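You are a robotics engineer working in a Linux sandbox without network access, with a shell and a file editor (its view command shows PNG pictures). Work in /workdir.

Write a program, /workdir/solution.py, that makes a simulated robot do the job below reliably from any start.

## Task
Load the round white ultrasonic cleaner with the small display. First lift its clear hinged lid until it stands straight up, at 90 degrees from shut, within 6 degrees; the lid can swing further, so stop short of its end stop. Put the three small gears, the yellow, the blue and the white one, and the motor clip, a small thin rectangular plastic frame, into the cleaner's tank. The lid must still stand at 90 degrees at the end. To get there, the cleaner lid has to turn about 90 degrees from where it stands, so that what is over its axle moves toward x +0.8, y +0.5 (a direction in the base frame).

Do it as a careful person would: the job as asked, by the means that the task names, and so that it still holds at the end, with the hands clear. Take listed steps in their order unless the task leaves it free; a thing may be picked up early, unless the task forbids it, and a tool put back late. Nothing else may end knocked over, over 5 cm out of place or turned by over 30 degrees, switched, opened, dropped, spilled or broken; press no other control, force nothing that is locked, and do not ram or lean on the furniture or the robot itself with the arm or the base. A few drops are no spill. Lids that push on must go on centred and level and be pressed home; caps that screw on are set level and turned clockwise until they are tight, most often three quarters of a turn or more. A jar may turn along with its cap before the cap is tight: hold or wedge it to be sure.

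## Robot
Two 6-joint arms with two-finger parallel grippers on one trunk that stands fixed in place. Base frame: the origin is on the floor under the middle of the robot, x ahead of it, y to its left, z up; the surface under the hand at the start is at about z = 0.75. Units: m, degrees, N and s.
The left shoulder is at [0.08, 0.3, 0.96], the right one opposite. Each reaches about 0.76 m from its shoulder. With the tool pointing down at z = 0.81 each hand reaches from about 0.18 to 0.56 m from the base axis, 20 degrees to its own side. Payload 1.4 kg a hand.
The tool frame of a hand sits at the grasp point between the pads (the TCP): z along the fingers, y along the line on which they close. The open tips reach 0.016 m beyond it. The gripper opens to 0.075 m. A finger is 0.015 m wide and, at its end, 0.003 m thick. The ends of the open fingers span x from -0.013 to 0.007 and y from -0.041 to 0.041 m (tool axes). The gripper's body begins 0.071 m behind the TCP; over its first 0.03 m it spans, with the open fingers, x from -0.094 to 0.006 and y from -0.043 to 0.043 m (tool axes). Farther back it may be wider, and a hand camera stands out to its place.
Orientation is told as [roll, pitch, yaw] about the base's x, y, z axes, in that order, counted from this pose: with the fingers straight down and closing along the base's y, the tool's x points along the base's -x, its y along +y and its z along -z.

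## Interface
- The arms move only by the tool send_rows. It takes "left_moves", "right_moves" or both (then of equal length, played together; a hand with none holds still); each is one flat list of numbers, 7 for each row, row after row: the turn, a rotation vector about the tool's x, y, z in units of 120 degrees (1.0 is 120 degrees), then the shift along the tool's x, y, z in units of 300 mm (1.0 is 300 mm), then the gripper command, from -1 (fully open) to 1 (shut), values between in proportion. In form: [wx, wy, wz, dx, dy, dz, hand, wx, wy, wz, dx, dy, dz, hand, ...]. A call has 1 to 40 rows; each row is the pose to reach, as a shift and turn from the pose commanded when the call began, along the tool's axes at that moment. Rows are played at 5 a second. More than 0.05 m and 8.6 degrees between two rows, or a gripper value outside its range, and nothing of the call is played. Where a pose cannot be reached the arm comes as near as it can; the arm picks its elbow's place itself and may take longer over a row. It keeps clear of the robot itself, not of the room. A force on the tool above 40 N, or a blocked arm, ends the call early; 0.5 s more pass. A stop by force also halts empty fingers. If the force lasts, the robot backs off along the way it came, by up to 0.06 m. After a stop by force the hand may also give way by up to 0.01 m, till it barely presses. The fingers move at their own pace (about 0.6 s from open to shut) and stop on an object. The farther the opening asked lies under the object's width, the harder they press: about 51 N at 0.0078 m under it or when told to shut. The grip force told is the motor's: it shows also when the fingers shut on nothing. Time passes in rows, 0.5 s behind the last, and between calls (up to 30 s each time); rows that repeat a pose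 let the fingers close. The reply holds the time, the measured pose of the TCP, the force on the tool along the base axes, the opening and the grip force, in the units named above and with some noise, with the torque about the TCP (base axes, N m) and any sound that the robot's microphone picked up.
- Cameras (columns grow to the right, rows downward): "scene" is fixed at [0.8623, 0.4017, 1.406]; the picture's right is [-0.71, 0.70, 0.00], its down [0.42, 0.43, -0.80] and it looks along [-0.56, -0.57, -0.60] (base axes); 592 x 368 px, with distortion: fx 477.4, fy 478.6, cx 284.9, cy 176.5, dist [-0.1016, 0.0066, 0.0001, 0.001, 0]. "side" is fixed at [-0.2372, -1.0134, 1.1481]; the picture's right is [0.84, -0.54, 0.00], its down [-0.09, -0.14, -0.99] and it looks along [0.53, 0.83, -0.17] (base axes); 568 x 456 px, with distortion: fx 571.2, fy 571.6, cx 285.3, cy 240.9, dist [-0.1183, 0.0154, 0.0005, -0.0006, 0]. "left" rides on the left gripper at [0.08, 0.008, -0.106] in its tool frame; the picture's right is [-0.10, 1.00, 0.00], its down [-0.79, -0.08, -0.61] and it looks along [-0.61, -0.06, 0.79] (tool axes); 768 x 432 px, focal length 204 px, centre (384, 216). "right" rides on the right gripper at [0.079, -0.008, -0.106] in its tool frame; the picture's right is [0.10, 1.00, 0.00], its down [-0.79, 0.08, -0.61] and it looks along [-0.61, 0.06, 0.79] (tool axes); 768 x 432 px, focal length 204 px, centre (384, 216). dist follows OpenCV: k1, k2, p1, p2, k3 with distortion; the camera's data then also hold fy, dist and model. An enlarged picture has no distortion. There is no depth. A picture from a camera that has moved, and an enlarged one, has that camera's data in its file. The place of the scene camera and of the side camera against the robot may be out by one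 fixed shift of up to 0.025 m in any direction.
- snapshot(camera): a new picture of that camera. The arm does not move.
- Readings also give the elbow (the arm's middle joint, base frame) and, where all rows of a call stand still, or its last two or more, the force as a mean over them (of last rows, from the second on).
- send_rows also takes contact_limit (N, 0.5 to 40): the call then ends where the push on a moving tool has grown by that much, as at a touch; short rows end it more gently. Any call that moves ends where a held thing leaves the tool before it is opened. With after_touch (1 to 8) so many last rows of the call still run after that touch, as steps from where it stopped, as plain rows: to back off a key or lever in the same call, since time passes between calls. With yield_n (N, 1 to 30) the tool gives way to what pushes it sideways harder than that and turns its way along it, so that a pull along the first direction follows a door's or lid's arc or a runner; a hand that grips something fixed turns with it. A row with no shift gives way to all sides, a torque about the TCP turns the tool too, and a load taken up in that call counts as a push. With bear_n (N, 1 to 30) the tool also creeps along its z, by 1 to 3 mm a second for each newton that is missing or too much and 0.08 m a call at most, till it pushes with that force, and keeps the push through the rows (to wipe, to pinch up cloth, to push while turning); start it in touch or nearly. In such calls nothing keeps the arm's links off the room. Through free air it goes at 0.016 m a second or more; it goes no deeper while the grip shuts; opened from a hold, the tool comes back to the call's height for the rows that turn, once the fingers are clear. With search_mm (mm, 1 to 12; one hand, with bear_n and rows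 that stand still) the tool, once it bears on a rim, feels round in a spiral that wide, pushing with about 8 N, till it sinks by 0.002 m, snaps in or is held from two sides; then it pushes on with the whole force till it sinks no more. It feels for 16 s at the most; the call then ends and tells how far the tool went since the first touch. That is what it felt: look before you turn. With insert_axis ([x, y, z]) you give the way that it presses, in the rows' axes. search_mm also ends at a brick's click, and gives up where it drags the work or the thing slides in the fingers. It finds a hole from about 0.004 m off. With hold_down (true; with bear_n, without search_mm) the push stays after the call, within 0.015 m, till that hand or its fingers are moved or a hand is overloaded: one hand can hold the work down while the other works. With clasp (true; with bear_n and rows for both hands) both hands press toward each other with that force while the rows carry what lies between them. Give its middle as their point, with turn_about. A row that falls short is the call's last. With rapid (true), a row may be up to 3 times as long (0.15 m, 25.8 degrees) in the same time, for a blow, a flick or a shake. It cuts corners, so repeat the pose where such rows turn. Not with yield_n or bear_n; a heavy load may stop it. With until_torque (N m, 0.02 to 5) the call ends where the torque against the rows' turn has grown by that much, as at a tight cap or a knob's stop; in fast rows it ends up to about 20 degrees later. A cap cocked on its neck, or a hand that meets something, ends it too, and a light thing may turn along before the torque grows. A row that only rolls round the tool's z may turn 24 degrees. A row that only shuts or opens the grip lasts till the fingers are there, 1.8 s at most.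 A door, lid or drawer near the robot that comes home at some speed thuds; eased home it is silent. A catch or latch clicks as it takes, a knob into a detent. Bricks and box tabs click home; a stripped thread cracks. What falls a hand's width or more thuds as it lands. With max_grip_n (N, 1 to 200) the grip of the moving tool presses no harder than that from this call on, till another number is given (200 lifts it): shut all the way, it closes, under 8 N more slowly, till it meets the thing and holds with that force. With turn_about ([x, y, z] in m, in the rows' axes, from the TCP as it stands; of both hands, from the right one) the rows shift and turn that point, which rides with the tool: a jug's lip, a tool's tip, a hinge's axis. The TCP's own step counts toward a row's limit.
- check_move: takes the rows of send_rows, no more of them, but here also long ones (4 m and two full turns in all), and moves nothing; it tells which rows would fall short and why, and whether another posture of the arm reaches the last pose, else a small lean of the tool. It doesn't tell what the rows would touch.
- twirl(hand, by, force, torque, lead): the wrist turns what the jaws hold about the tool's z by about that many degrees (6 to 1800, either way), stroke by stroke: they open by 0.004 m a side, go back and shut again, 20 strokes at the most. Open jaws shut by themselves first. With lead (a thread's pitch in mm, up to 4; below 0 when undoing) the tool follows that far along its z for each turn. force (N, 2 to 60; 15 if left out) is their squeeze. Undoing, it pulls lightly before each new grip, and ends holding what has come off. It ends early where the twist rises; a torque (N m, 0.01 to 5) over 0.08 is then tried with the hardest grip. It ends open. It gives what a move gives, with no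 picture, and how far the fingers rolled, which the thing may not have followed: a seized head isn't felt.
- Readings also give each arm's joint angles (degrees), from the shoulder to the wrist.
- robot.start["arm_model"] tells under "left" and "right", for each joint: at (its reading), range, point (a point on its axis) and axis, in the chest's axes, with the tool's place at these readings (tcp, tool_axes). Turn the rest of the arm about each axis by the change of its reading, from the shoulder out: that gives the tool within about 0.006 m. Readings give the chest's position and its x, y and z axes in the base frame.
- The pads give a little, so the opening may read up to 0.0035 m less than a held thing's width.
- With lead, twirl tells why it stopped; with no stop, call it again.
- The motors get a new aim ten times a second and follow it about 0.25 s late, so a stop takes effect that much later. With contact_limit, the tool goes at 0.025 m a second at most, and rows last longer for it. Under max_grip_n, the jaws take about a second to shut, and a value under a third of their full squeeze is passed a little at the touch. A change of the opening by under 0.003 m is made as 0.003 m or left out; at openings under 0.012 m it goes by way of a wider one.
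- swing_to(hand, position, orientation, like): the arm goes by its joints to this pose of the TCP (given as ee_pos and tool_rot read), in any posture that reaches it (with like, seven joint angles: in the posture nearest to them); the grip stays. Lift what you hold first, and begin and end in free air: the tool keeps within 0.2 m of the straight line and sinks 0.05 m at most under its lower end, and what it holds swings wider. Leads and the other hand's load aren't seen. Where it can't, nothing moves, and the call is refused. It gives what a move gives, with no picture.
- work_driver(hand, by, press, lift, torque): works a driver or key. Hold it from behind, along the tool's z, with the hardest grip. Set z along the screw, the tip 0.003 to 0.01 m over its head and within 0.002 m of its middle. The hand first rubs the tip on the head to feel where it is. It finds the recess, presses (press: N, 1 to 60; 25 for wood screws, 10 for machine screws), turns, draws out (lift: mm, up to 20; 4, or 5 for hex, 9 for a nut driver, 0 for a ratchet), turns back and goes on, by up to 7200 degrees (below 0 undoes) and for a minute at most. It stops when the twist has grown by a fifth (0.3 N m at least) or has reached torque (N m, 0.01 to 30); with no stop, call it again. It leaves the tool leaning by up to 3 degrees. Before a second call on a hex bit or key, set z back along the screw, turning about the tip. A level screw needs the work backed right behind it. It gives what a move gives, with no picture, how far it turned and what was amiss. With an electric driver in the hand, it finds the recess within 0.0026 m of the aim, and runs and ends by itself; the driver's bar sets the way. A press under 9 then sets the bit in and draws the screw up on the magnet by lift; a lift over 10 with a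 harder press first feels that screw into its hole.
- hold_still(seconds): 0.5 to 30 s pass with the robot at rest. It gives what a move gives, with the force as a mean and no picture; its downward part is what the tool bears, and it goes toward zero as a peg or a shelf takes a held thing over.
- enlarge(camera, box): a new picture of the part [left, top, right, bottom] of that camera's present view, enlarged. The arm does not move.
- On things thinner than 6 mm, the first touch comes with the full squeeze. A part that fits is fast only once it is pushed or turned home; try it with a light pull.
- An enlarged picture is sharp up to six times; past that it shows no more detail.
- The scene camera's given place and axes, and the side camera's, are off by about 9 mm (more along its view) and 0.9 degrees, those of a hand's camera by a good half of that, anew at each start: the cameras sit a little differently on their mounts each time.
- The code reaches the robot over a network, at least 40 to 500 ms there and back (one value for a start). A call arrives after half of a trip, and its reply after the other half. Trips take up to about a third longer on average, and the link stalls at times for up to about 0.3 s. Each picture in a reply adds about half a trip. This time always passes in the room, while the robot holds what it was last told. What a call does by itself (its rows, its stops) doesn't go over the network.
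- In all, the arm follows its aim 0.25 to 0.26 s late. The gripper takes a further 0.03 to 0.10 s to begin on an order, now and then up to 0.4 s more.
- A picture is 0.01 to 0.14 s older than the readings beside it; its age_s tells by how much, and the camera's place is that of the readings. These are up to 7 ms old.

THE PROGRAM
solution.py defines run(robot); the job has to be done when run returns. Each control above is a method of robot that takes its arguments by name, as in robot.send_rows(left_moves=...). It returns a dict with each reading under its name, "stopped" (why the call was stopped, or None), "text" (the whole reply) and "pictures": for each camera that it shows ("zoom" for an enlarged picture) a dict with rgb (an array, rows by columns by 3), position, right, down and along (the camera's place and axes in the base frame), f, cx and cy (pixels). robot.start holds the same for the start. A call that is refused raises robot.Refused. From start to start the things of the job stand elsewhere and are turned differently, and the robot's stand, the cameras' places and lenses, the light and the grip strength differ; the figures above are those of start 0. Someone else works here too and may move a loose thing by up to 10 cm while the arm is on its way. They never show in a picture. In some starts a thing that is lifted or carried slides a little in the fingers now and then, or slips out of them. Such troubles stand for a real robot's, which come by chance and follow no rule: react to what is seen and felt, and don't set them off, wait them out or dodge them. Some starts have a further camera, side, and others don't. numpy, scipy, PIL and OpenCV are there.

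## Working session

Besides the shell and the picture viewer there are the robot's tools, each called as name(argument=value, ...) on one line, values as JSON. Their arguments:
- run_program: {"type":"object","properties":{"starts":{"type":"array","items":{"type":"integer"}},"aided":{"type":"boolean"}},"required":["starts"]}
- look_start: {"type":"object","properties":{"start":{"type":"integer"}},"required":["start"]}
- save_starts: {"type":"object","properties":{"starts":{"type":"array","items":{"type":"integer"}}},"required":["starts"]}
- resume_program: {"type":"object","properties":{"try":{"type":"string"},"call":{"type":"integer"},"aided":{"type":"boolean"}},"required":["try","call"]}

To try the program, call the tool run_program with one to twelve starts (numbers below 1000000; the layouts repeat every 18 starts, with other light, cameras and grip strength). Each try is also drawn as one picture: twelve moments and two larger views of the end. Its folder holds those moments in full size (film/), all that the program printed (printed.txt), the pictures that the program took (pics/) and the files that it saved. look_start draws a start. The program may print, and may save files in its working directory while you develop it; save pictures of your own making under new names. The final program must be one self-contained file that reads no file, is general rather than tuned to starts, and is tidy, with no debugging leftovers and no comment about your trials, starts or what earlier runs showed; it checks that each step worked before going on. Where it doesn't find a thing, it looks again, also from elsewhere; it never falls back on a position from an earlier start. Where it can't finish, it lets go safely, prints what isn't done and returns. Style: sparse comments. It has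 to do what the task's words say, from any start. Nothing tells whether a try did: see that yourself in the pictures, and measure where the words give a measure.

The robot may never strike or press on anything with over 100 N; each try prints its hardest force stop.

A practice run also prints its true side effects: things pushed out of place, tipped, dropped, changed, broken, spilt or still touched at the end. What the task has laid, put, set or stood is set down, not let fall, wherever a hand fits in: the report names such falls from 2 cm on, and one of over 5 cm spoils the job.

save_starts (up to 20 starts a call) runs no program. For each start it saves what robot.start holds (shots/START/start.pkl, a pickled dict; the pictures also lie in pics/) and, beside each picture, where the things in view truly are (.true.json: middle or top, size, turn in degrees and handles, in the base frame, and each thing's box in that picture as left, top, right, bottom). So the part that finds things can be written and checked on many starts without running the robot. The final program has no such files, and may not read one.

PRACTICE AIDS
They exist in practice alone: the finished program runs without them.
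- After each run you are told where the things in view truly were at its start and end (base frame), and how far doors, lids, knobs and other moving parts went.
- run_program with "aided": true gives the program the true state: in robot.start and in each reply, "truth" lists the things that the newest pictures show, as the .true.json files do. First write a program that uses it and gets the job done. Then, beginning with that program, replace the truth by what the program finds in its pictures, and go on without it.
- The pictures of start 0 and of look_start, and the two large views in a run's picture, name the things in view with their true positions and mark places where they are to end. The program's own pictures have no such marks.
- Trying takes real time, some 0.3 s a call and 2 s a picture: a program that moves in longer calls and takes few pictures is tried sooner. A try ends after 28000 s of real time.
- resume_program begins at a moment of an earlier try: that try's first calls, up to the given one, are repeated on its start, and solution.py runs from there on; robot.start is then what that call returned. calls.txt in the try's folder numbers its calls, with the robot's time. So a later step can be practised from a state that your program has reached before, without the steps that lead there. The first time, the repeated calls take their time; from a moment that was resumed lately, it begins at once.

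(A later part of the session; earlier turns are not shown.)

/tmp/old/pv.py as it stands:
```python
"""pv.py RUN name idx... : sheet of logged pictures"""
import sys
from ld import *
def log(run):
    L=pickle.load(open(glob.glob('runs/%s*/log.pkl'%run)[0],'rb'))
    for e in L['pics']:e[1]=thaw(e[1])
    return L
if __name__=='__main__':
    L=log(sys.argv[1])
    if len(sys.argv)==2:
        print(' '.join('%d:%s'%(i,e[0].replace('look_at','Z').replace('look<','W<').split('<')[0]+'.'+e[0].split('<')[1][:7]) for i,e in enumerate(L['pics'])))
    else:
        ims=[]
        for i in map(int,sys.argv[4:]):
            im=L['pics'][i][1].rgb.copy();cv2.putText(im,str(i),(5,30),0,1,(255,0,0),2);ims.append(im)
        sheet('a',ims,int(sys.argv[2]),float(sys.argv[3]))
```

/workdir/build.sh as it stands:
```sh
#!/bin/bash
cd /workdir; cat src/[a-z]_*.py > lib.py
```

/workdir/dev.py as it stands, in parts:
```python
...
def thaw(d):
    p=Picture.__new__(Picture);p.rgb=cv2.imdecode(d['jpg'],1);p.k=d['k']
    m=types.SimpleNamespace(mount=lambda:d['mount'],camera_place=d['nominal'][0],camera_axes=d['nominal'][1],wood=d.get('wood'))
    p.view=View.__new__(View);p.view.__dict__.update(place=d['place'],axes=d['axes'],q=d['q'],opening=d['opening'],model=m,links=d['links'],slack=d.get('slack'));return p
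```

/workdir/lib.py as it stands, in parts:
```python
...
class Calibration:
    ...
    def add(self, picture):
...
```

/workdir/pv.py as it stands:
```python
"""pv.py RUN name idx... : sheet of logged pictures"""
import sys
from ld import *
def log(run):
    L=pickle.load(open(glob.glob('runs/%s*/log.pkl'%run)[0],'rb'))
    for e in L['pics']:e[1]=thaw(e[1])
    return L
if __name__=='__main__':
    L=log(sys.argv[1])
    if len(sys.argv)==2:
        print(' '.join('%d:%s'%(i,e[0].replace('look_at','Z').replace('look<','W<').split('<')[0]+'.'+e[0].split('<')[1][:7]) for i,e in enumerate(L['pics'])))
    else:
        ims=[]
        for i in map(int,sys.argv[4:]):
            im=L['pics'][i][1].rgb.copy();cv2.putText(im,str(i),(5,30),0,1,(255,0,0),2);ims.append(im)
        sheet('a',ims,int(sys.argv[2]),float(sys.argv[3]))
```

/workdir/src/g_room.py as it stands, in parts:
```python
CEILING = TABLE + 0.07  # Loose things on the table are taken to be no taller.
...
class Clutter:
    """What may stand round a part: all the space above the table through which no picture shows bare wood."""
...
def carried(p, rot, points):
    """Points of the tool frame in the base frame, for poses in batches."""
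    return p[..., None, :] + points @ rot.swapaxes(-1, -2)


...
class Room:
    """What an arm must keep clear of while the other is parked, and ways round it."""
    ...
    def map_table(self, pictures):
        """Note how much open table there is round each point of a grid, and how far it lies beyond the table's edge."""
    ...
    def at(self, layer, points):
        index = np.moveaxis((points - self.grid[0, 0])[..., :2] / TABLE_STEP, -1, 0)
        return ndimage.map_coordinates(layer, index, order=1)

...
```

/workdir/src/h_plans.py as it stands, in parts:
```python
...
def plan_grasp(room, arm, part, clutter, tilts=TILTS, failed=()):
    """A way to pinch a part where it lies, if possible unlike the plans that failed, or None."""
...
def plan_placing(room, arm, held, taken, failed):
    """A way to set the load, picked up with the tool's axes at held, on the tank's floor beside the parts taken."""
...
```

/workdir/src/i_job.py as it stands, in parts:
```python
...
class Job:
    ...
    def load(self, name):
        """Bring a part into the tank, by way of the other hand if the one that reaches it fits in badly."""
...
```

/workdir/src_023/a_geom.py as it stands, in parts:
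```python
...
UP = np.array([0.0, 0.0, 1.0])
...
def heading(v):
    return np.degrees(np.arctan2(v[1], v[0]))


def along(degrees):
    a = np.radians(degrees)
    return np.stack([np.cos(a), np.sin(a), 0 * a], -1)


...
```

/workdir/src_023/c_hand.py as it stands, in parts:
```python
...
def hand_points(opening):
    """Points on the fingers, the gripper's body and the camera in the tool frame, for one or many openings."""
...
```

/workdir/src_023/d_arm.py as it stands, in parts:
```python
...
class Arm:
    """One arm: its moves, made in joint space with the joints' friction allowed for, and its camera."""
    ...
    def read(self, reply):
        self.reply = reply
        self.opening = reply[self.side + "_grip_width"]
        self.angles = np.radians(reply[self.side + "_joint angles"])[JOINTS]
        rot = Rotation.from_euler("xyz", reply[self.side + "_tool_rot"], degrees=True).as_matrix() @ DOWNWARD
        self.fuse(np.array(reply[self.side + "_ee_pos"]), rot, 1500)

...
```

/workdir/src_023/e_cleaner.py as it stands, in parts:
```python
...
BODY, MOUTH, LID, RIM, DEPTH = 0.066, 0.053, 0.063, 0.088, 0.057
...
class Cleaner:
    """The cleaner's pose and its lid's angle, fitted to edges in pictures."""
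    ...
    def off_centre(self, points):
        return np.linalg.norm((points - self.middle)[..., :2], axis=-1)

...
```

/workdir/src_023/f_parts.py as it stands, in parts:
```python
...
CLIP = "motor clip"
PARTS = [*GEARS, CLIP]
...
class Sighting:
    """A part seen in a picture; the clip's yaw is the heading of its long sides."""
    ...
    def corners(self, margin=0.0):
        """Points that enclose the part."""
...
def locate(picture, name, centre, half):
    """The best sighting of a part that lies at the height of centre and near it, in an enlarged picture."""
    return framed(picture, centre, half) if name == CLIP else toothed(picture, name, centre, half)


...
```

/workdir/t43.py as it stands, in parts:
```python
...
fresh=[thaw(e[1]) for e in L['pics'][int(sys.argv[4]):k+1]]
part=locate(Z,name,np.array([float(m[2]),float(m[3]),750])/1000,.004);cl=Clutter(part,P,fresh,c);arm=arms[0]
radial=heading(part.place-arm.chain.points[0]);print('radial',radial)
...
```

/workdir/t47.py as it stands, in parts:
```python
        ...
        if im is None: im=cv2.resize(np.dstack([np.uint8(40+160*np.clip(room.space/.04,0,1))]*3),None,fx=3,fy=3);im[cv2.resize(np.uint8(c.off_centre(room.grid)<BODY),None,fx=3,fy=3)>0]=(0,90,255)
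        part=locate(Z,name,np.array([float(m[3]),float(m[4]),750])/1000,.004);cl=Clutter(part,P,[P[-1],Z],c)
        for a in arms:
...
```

```bash
cd /workdir && ./build.sh && sed -i 's/cl=Clutter(part,P,fresh,c)/room.map_table(P);cl=Clutter(part,P,fresh,room)/' t43.py && sed -i 's/Clutter(part,P,\[P\[-1\],Z\],c)/Clutter(part,P,[P[-1],Z],room)/' t42.py t47.py && cat >> t43.py <<'E'
for a in arms:
    pl=plan_grasp(room,a,part,cl)
    print(a.side,pl and (pl.gap*1000,pl.opening*1000,heading(np.cross(pl.rot[:,1],UP)),pl.tilt,part.yaw))
    if pl:
        a.load=(part.corners()-pl.p)@pl.rot;a.opening=.034
        pp=plan_placing(room,a,pl.rot,[],[]);print('  place',pp and (pp.gap*1000,pp.tilt))
E
python3 t43.py 023_start158 'motor clip' 62 57 2>&1 | cut -c1-200; cat t42.py
```

```text
radial 16.745137651729728
          -55     -43     -31     -19      -7       4      16      28      40      52      64      76      88
t 10        .       .       .       .       .       .       .       .       .       .       .       .       .
t 15        .       .       .       .       .       .       .       .       .       .       .       .       .
t 20        .       .       .       .       .       .       .       .       .       .       .       .       .
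t 25        .       .       .       .       .       .       .       .       .       .       .       .       .
t 30        .       .       .       .       .       .       .       .       .       .       .       .       .
t 35        .       .       .       .       .       .  26/  5       .       .       .       .       .       .
t 40        .       .       .       .  18/ 11  15/  7  17/  6  13/  0   9/  4       .       .       .       .
t 45        .       .       .       .  10/ 10   6/  9   8/  2   7/ -1   5/  5   8/ 20       .       .       .
t 50        .       .       .       .       .       .   0/  6   1/ -3   1/  3   3/ 14  10/ 33       .       .
t 55        .       .       .       .       .       .       .  -3/ -2  -3/ -1   0/ 14   6/ 29       .       .
right score -1.8 eye [-57. -93. 190.] share 0.00 [ 20.  59.  45.  33.  83. -58.] 0
left score -3.1 eye [-142.  196.  111.] share 0.00 [25. 59. 56.  6. 77.  2.] 0
right score -2.0 eye [-116.  -83.  199.] share 0.00 [ 21.  60.  38.  42.  96. -33.] 0
left score -3.3 eye [-92. 175. 178.] share 0.00 [ 38.  56.  61.   5.  88. -63.] 0
['0.00', '0.00', '0.00', '0.00', '0.00', '0.00', '0.00', '0.00', '0.00', '0.00', '0.00', '0.00', '0.00', '0.00', '0.00', '0.00', '0.00', '0.00', '0.00', '0.00', '0.00', '0.00', '0.00', '0.00', '0.00',
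right (np.float64(4.853503737254587), np.float64(43.620540260201004), np.float64(58.74513765172973), np.float64(45.00000000000001), np.int64(64))
  place (np.float64(7.20365777557978), np.float64(26.265971044310298))
left None
"""t42.py: offline plans with logged maps; draws the carries"""
import sys,types,time,re
from pv import *
np.set_printoptions(precision=0,suppress=True,linewidth=220)
RUNS={}
for d in sorted(glob.glob('runs/01[3-9]*')+glob.glob('runs/02*')):
    if glob.glob(d+'/log.pkl') and len(set(re.findall(r'locate#\d+ (\w+)',open(d+'/trace.txt').read())))==4: RUNS[int(d.split('start')[1])%18]=d
ims=[]
for n in map(int,sys.argv[2:]):
    if n not in RUNS: print(n,'no log');continue
    d=RUNS[n];L=pickle.load(open(d+'/log.pkl','rb'));T=open(d+'/trace.txt').read()
    s=pickle.load(open(f'shots/{n}/start.pkl','rb'));rb=types.SimpleNamespace(start=s)
    arms=[Arm(rb,'right'),Arm(rb,'left')]
    for a,e in zip(arms,L['errors']):a.model.errors=e
    room=Room(arms);c=Cleaner((0,0),90.);c.pose=L['cleaner'][0];room.cleaner=c;taken=[];out=[]
    im=None
    for name in PARTS:
        m=[m for m in re.finditer(r'locate#(\d+) '+name+r' ([\d.]+) \[\s*(-?[\d.]+)\s+(-?[\d.]+)\s*\].*\n\s+plan_grasp',T)]
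        if not m: continue
        m=m[0];k=int(m[1]);P=[thaw(e[1]) for e in L['pics'][:k] if not e[0].startswith('look_at')];Z=thaw(L['pics'][k][1])
        room.map_table(P)
        if im is None: im=cv2.resize(np.dstack([np.uint8(40+160*np.clip(room.space/.04,0,1))]*3),None,fx=3,fy=3);im[cv2.resize(np.uint8(c.off_centre(room.grid)<BODY),None,fx=3,fy=3)>0]=(0,90,255)
        part=locate(Z,name,np.array([float(m[3]),float(m[4]),750])/1000,.004);cl=Clutter(part,P,[P[-1],Z],room)
        for a in arms:
            g=plan_grasp(room,a,part,cl)
            if g is None or g.gap<-.004: out.append(name[0]+' none');continue
            a.opening,a.load=2*part.half_width(g.rot[:,1]),(part.corners()-g.p)@g.rot;a.q=a.reach(g.p+g.away,g.rot)[0]
            pl=plan_placing(room,a,g.rot,taken,[])
            if pl is None: out.append('%s t%.0f g%.0f noplace'%(name[0],g.tilt,g.gap*1e3));continue
            t=time.time();w=way_over_rim(room,pl)
            goal=a.reach(pl.p+w[0],pl.rot)[0];r=room.route(a,goal);t2=time.time()
            q=np.vstack([np.linspace(x,y,40) for x,y in zip([a.q]+r,r)]);p,R=a.model.frames(q)[:2];tr=p+R@a.load.mean(0)
            spot=pl.p+pl.rot@a.load.mean(0);ww=np.vstack([np.linspace(x,y,30) for x,y in zip(w,w[1:])]);path=spot+ww
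            high=(c.off_centre(path)<MOUTH)&(path[:,2]-.787>.05);ex=(np.linalg.norm(np.diff(path,axis=0),axis=1)*high[1:]).sum()
            out.append('%s t%.0f g%.0f/%.0f w%d high%.0f ex%.0f/%.0f(%d) %.0fs'%(name[0],g.tilt,g.gap*1e3,pl.gap*1e3,len(w),ex*1e3,1e3*room.exposure(tr),1e3*np.linalg.norm(np.diff(tr,axis=0),axis=1).sum(),len(r),t2-t))
            px=np.int32((np.vstack([tr,path])-room.grid[0,0])[:,1::-1]/TABLE_STEP*3+1);cv2.polylines(im,[px],False,dict(y=(255,220,0),b=(0,255,255),w=(255,255,255),m=(255,0,0))[name[0]],1)
            taken.append(Sighting(part.name,spot,0));a.load=NOTHING;break
    print(n,' | '.join(out),flush=True)
    im=np.ascontiguousarray(im[::-1,::-1][110:450,80:440]);cv2.putText(im,str(n),(5,20),0,.7,(255,255,0),2);ims.append(im)
sheet(sys.argv[1],ims,3,1)
```

View /workdir/v/a.png

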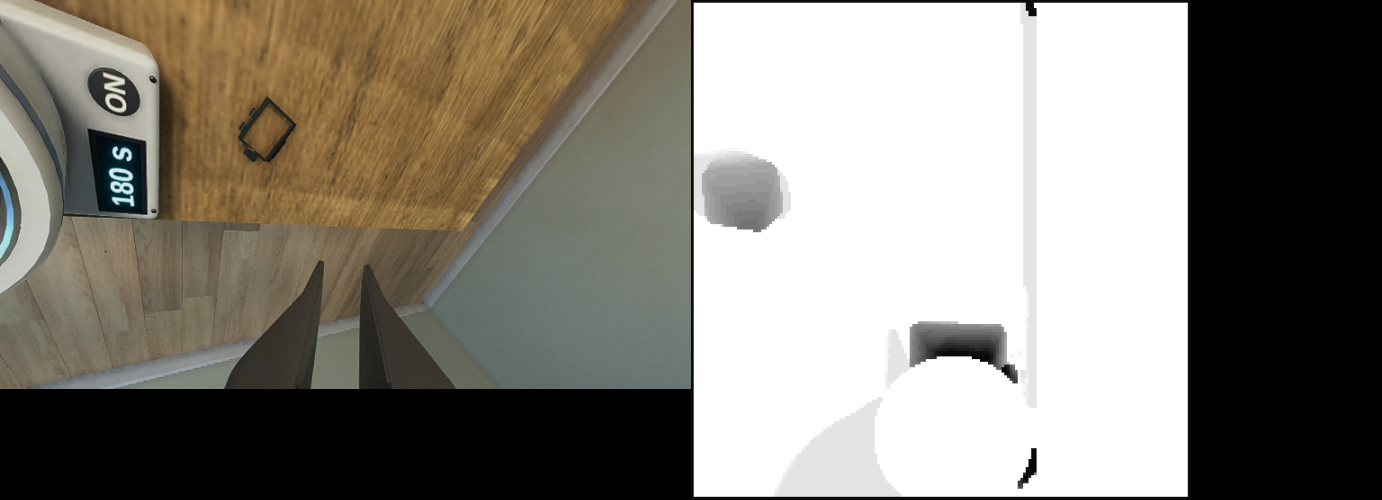

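```bash
cd /workdir && cat > t49.py <<'E'
import sys,types,time,re
from pv import *
for d in sorted(glob.glob('runs/02[23]*')):
    if not glob.glob(d+'/log.pkl'): continue
    n=int(d.split('start')[1])%18
    if n%2!=int(sys.argv[1]): continue
    L=pickle.load(open(d+'/log.pkl','rb'));T=open(d+'/trace.txt').read()
    s=pickle.load(open(f'shots/{n}/start.pkl','rb'));rb=types.SimpleNamespace(start=s)
    arms=[Arm(rb,'right'),Arm(rb,'left')]
    for a,e in zip(arms,L['errors']):a.model.errors=e
    room=Room(arms);c=Cleaner((0,0),90.);c.pose=L['cleaner'][0];room.cleaner=c;out=[]
    ALL=[(i,thaw(e[1])) for i,e in enumerate(L['pics'][:60]) if not e[0].startswith('look_at')]
    for name in PARTS:
        m=[m for m in re.finditer(r'locate#(\d+) '+name+r' ([\d.]+) \[\s*(-?[\d.]+)\s+(-?[\d.]+)\s*\].*\n\s+plan_grasp (.*)',T)]
        if not m: continue
        m=m[0];k=int(m[1]);P=[p for i,p in ALL if i<k];Z=thaw(L['pics'][k][1])
        room.map_table(P)
        part=locate(Z,name,np.array([float(m[3]),float(m[4]),750])/1000,.004);cl=Clutter(part,P,[P[-1],Z],room)
        a=arms[0];g=plan_grasp(room,a,part,cl)
        if g is None: out.append(name[0]+' none');continue
        H=carried(g.p,g.rot,hand_points(g.opening));H=H[H[:,2]<CEILING]
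        out.append('%s t%.0f g%.0f off%.0f (%s)'%(name[0],g.tilt,g.gap*1e3,1e3*room.at(room.beyond_edge,H).max(),' '.join(m[5].split()[2:7:4])))
    print(n,' | '.join(out),flush=True)
E
(python3 t49.py 0 > /tmp/o0 2>&1 &  python3 t49.py 1 > /tmp/o1 2>&1; wait); cat /tmp/o0 /tmp/o1
```

```text
0 y t10 g21 off0 (21 t10) | b t10 g42 off0 (42 t10) | w t20 g32 off0 (32 t20) | m t10 g31 off0 (24 t10)
2 y t30 g8 off0 (8 t30) | b t5 g4 off0 (4 t5) | w t10 g34 off0 (34 t10) | m t10 g24 off0 (24 t10)
6 y t15 g10 off0 (10 t15) | b t10 g9 off0 (9 t10) | w t10 g34 off0 (34 t10) | m t10 g29 off0 (29 t10)
8 y t10 g28 off0 (28 t10) | b t10 g12 off0 (12 t10) | w t15 g15 off0 (15 t15) | m t10 g33 off0 (33 t10)
16 y t10 g18 off0 (18 t10) | b t10 g8 off0 (8 t10) | w t40 g19 off0 (19 t40) | m t10 g14 off0 (14 t10)
4 y t10 g40 off0 (40 t10) | b t5 g9 off0 (9 t5) | w t30 g20 off0 (19 t30) | m t15 g13 off0 (13 t15)
10 y t10 g34 off0 (34 t10) | b t10 g9 off0 (9 t10) | w t40 g18 off0 (18 t40) | m t10 g32 off0 (32 t10)
12 y t25 g9 off0 (9 t25) | b t15 g13 off0 (13 t15) | w t55 g11 off0 (11 t55) | m t10 g37 off0 (37 t10)
14 y t5 g6 off0 (5 t5) | b t50 g4 off0 (4 t50) | w t20 g10 off0 (9 t20) | m t50 g-9 off0 (-9 t50)
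9 y t15 g9 off0 (9 t15) | b t10 g12 off0 (13 t10) | w t10 g23 off0 (23 t10) | m t10 g8 off0 (8 t10)
13 y t25 g8 off0 (8 t25) | b t10 g38 off0 (38 t10) | w t15 g23 off0 (23 t15) | m t10 g8 off0 (8 t10)
17 y t30 g20 off0 (20 t30) | b t35 g9 off0 (9 t35) | w t10 g21 off0 (21 t10) | m t10 g20 off0 (20 t10)
1 y t45 g6 off0 (6 t45) | b t10 g54 off0 (54 t10) | w t10 g9 off0 (9 t10) | m t45 g9 off0 (9 t45)
3 y t10 g9 off0 (9 t10) | b t10 g52 off0 (52 t10) | w t15 g17 off0 (17 t15) | m t-0 g10 off0 (10 t-0)
5 y t10 g16 off0 (17 t10) | b t-0 g3 off0 (2 t-0) | w t10 g23 off0 (22 t10) | m t10 g35 off0 (35 t10)
7 y t10 g27 off0 (27 t10) | b t20 g9 off0 (9 t20) | w t35 g12 off0 (12 t35) | m t10 g9 off0 (9 t10)
```

```bash
cd /workdir && nproc && cat > t50.py <<'E'
import sys,types,time,re
from pv import *
rng=np.random.default_rng(1)
for d in sorted(glob.glob('runs/02[23]*')):
    if not glob.glob(d+'/log.pkl'): continue
    n=int(d.split('start')[1])%18
    if n%2!=int(sys.argv[1]): continue
    L=pickle.load(open(d+'/log.pkl','rb'));T=open(d+'/trace.txt').read()
    s=pickle.load(open(f'shots/{n}/start.pkl','rb'));rb=types.SimpleNamespace(start=s)
    arms=[Arm(rb,'right'),Arm(rb,'left')]
    for a,e in zip(arms,L['errors']):a.model.errors=e
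    room=Room(arms);c=Cleaner((0,0),90.);c.pose=L['cleaner'][0];room.cleaner=c;out=[];tot=0
    P=[thaw(e[1]) for i,e in enumerate(L['pics'][:50]) if not e[0].startswith('look_at')]
    room.map_table(P)
    for name in PARTS:
        m=[m for m in re.finditer(r'locate#(\d+) '+name+r' ([\d.]+) \[\s*(-?[\d.]+)\s+(-?[\d.]+)\s*\].*\n\s+plan_grasp (.*)',T)]
        if not m: continue
        m=m[0];p0=np.array([float(m[3]),float(m[4]),750])/1000
        for h in np.arange(0,360,60)+rng.uniform(0,60):
            p=p0+0.09*along(h);sp=room.at(room.space,p[None])[0]
            if sp<(0.035 if name==CLIP else 0.022) or c.off_centre(p)<BODY+0.025: continue
            tot+=1
            part=Sighting(name,p,1,rng.uniform(0,180));cl=Clutter(part,P,[],room)
            gs=[]
            for a in arms:
                g=plan_grasp(room,a,part,cl);gs.append(None if g is None else round(g.gap*1e3))
                if g and g.gap>0: break
            else: out.append('%s (%.0f %.0f) r%.0f sp%.0f c%.0f %s'%(name[0],*p[:2]*1e3,1e3*np.linalg.norm((p-arms[0].chain.points[0])[:2]),sp*1e3,1e3*c.off_centre(p),gs))
    print(n,tot,' | '.join(out),flush=True)
E
(python3 t50.py 0 > /tmp/o0 2>&1 &  python3 t50.py 1 > /tmp/o1 2>&1; wait); cat /tmp/o0 /tmp/o1
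```

```text
2
Still running in the background as job /tmp/bash_jobs.1000/b5ecd195e849 (pid 17766).
```

```bash
cat /tmp/o0 /tmp/o1
```

```text
0 21 
2 18 
6 19 b (482 -276) r422 sp34 c307 [-1, None]
8 19 
16 21 b (432 -72) r437 sp25 c105 [-11, -15] | w (774 -148) r730 sp58 c355 [None, None] | w (778 -238) r721 sp56 c410 [None, None]
4 15 
10 18 w (789 -175) r739 sp37 c393 [None, None]
12 18 w (806 -136) r764 sp69 c338 [None, None] | w (804 -292) r744 sp22 c427 [None, None] | w (850 -215) r795 sp22 c414 [None, None]
14 15 b (662 134) r742 sp37 c312 [None, -5] | m (718 -76) r695 sp103 c230 [-24, None]
9 17 w (492 -266) r434 sp33 c260 [-3, None]
13 18 
17 17 
1 16 
3 17 w (638 -343) r580 sp52 c420 [-4, None]
5 18 
7 18 w (751 -240) r694 sp46 c415 [-7, None]
```

```bash
cd /workdir && ./build.sh && cp lib.py solution.py && python3 -m py_compile solution.py && awk 'length>125{print FILENAME": "FNR": "length}' solution.py; grep -n "print(\|open(\|pickle\|truth\|#" solution.py; python3 - <<'E'
import ast,re,collections
s=open('/workdir/solution.py').read();t=ast.parse(s)
names=collections.Counter(re.findall(r'[A-Za-z_]\w*',s))
defs=set()
for n in ast.walk(t):
    if isinstance(n,(ast.FunctionDef,ast.ClassDef)):defs.add(n.name)
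    if isinstance(n,ast.Name) and isinstance(n.ctx,ast.Store):defs.add(n.id)
    if isinstance(n,ast.Attribute) and isinstance(n.ctx,ast.Store):defs.add(n.attr)
    if isinstance(n,ast.alias):defs.add(n.asname or n.name)
print('once only:',[d for d in defs if names[d]==1])
E
head -40 solution.py; wc solution.py; timeout 500 python3 mock2.py 14 2>&1 | tail -8
```

```text
162:# Errors of one arm: its joints' offsets, sag and play, the camera's mount, and the places of its base and its tool.
472:# A finger's outline in the tool's x and z, with its thickness there.
694:# The cleaner, measured from the middle of its rim with x toward the lid's tab.
874:# For each gear: its teeth, the radius at which they show best, and the range of its green-over-blue tint.
1021:CEILING = TABLE + 0.07  # Loose things on the table are taken to be no taller.
1395:# Poses of the right hand for a first look round: x, y, z, the tilt away from the arm's base, and the roll.
1752:        creep = 0.002 * plan.rot[:, 2] * [1, 1, 0]  # Slanted fingers slide forward as they settle on the table.
1883:        print(f"Not done: {step} ({trouble})")
once only: []
"""Open the ultrasonic cleaner's lid to 90 degrees and set three gears and the motor clip into its tank."""
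from contextlib import suppress
from functools import cached_property, lru_cache

import cv2
import numpy as np
from scipy import ndimage
from scipy.spatial import cKDTree
from scipy.spatial.transform import Rotation

TABLE, TABLE_STEP = 0.75, 0.005
UP = np.array([0.0, 0.0, 1.0])
DOWNWARD = np.diag([-1.0, 1.0, -1.0])
JOINTS = [0, 1, 3, 4, 5, 6]
RANDOM = np.random.default_rng(0)


class Trouble(Exception):
    """A step that could not be done."""


class Hopeless(Trouble):
    """A step that another try is unlikely to help with."""


def unit(v):
    return v / np.linalg.norm(v, axis=-1, keepdims=True)


def turn(vector):
    return Rotation.from_rotvec(vector).as_matrix()


def turn_of(matrix):
    return Rotation.from_matrix(matrix).as_rotvec()


def squared_up(matrix):
    u, _, v = np.linalg.svd(matrix)
    return u @ v
 1883 11397 94629 solution.py
mock: set yellow gear inside True drop 9
mock: set blue gear inside True drop 12
mock: set white gear inside True drop 11
mock: set motor clip inside False drop 7
mock: set motor clip inside True drop 9
14 lid 89.8
```

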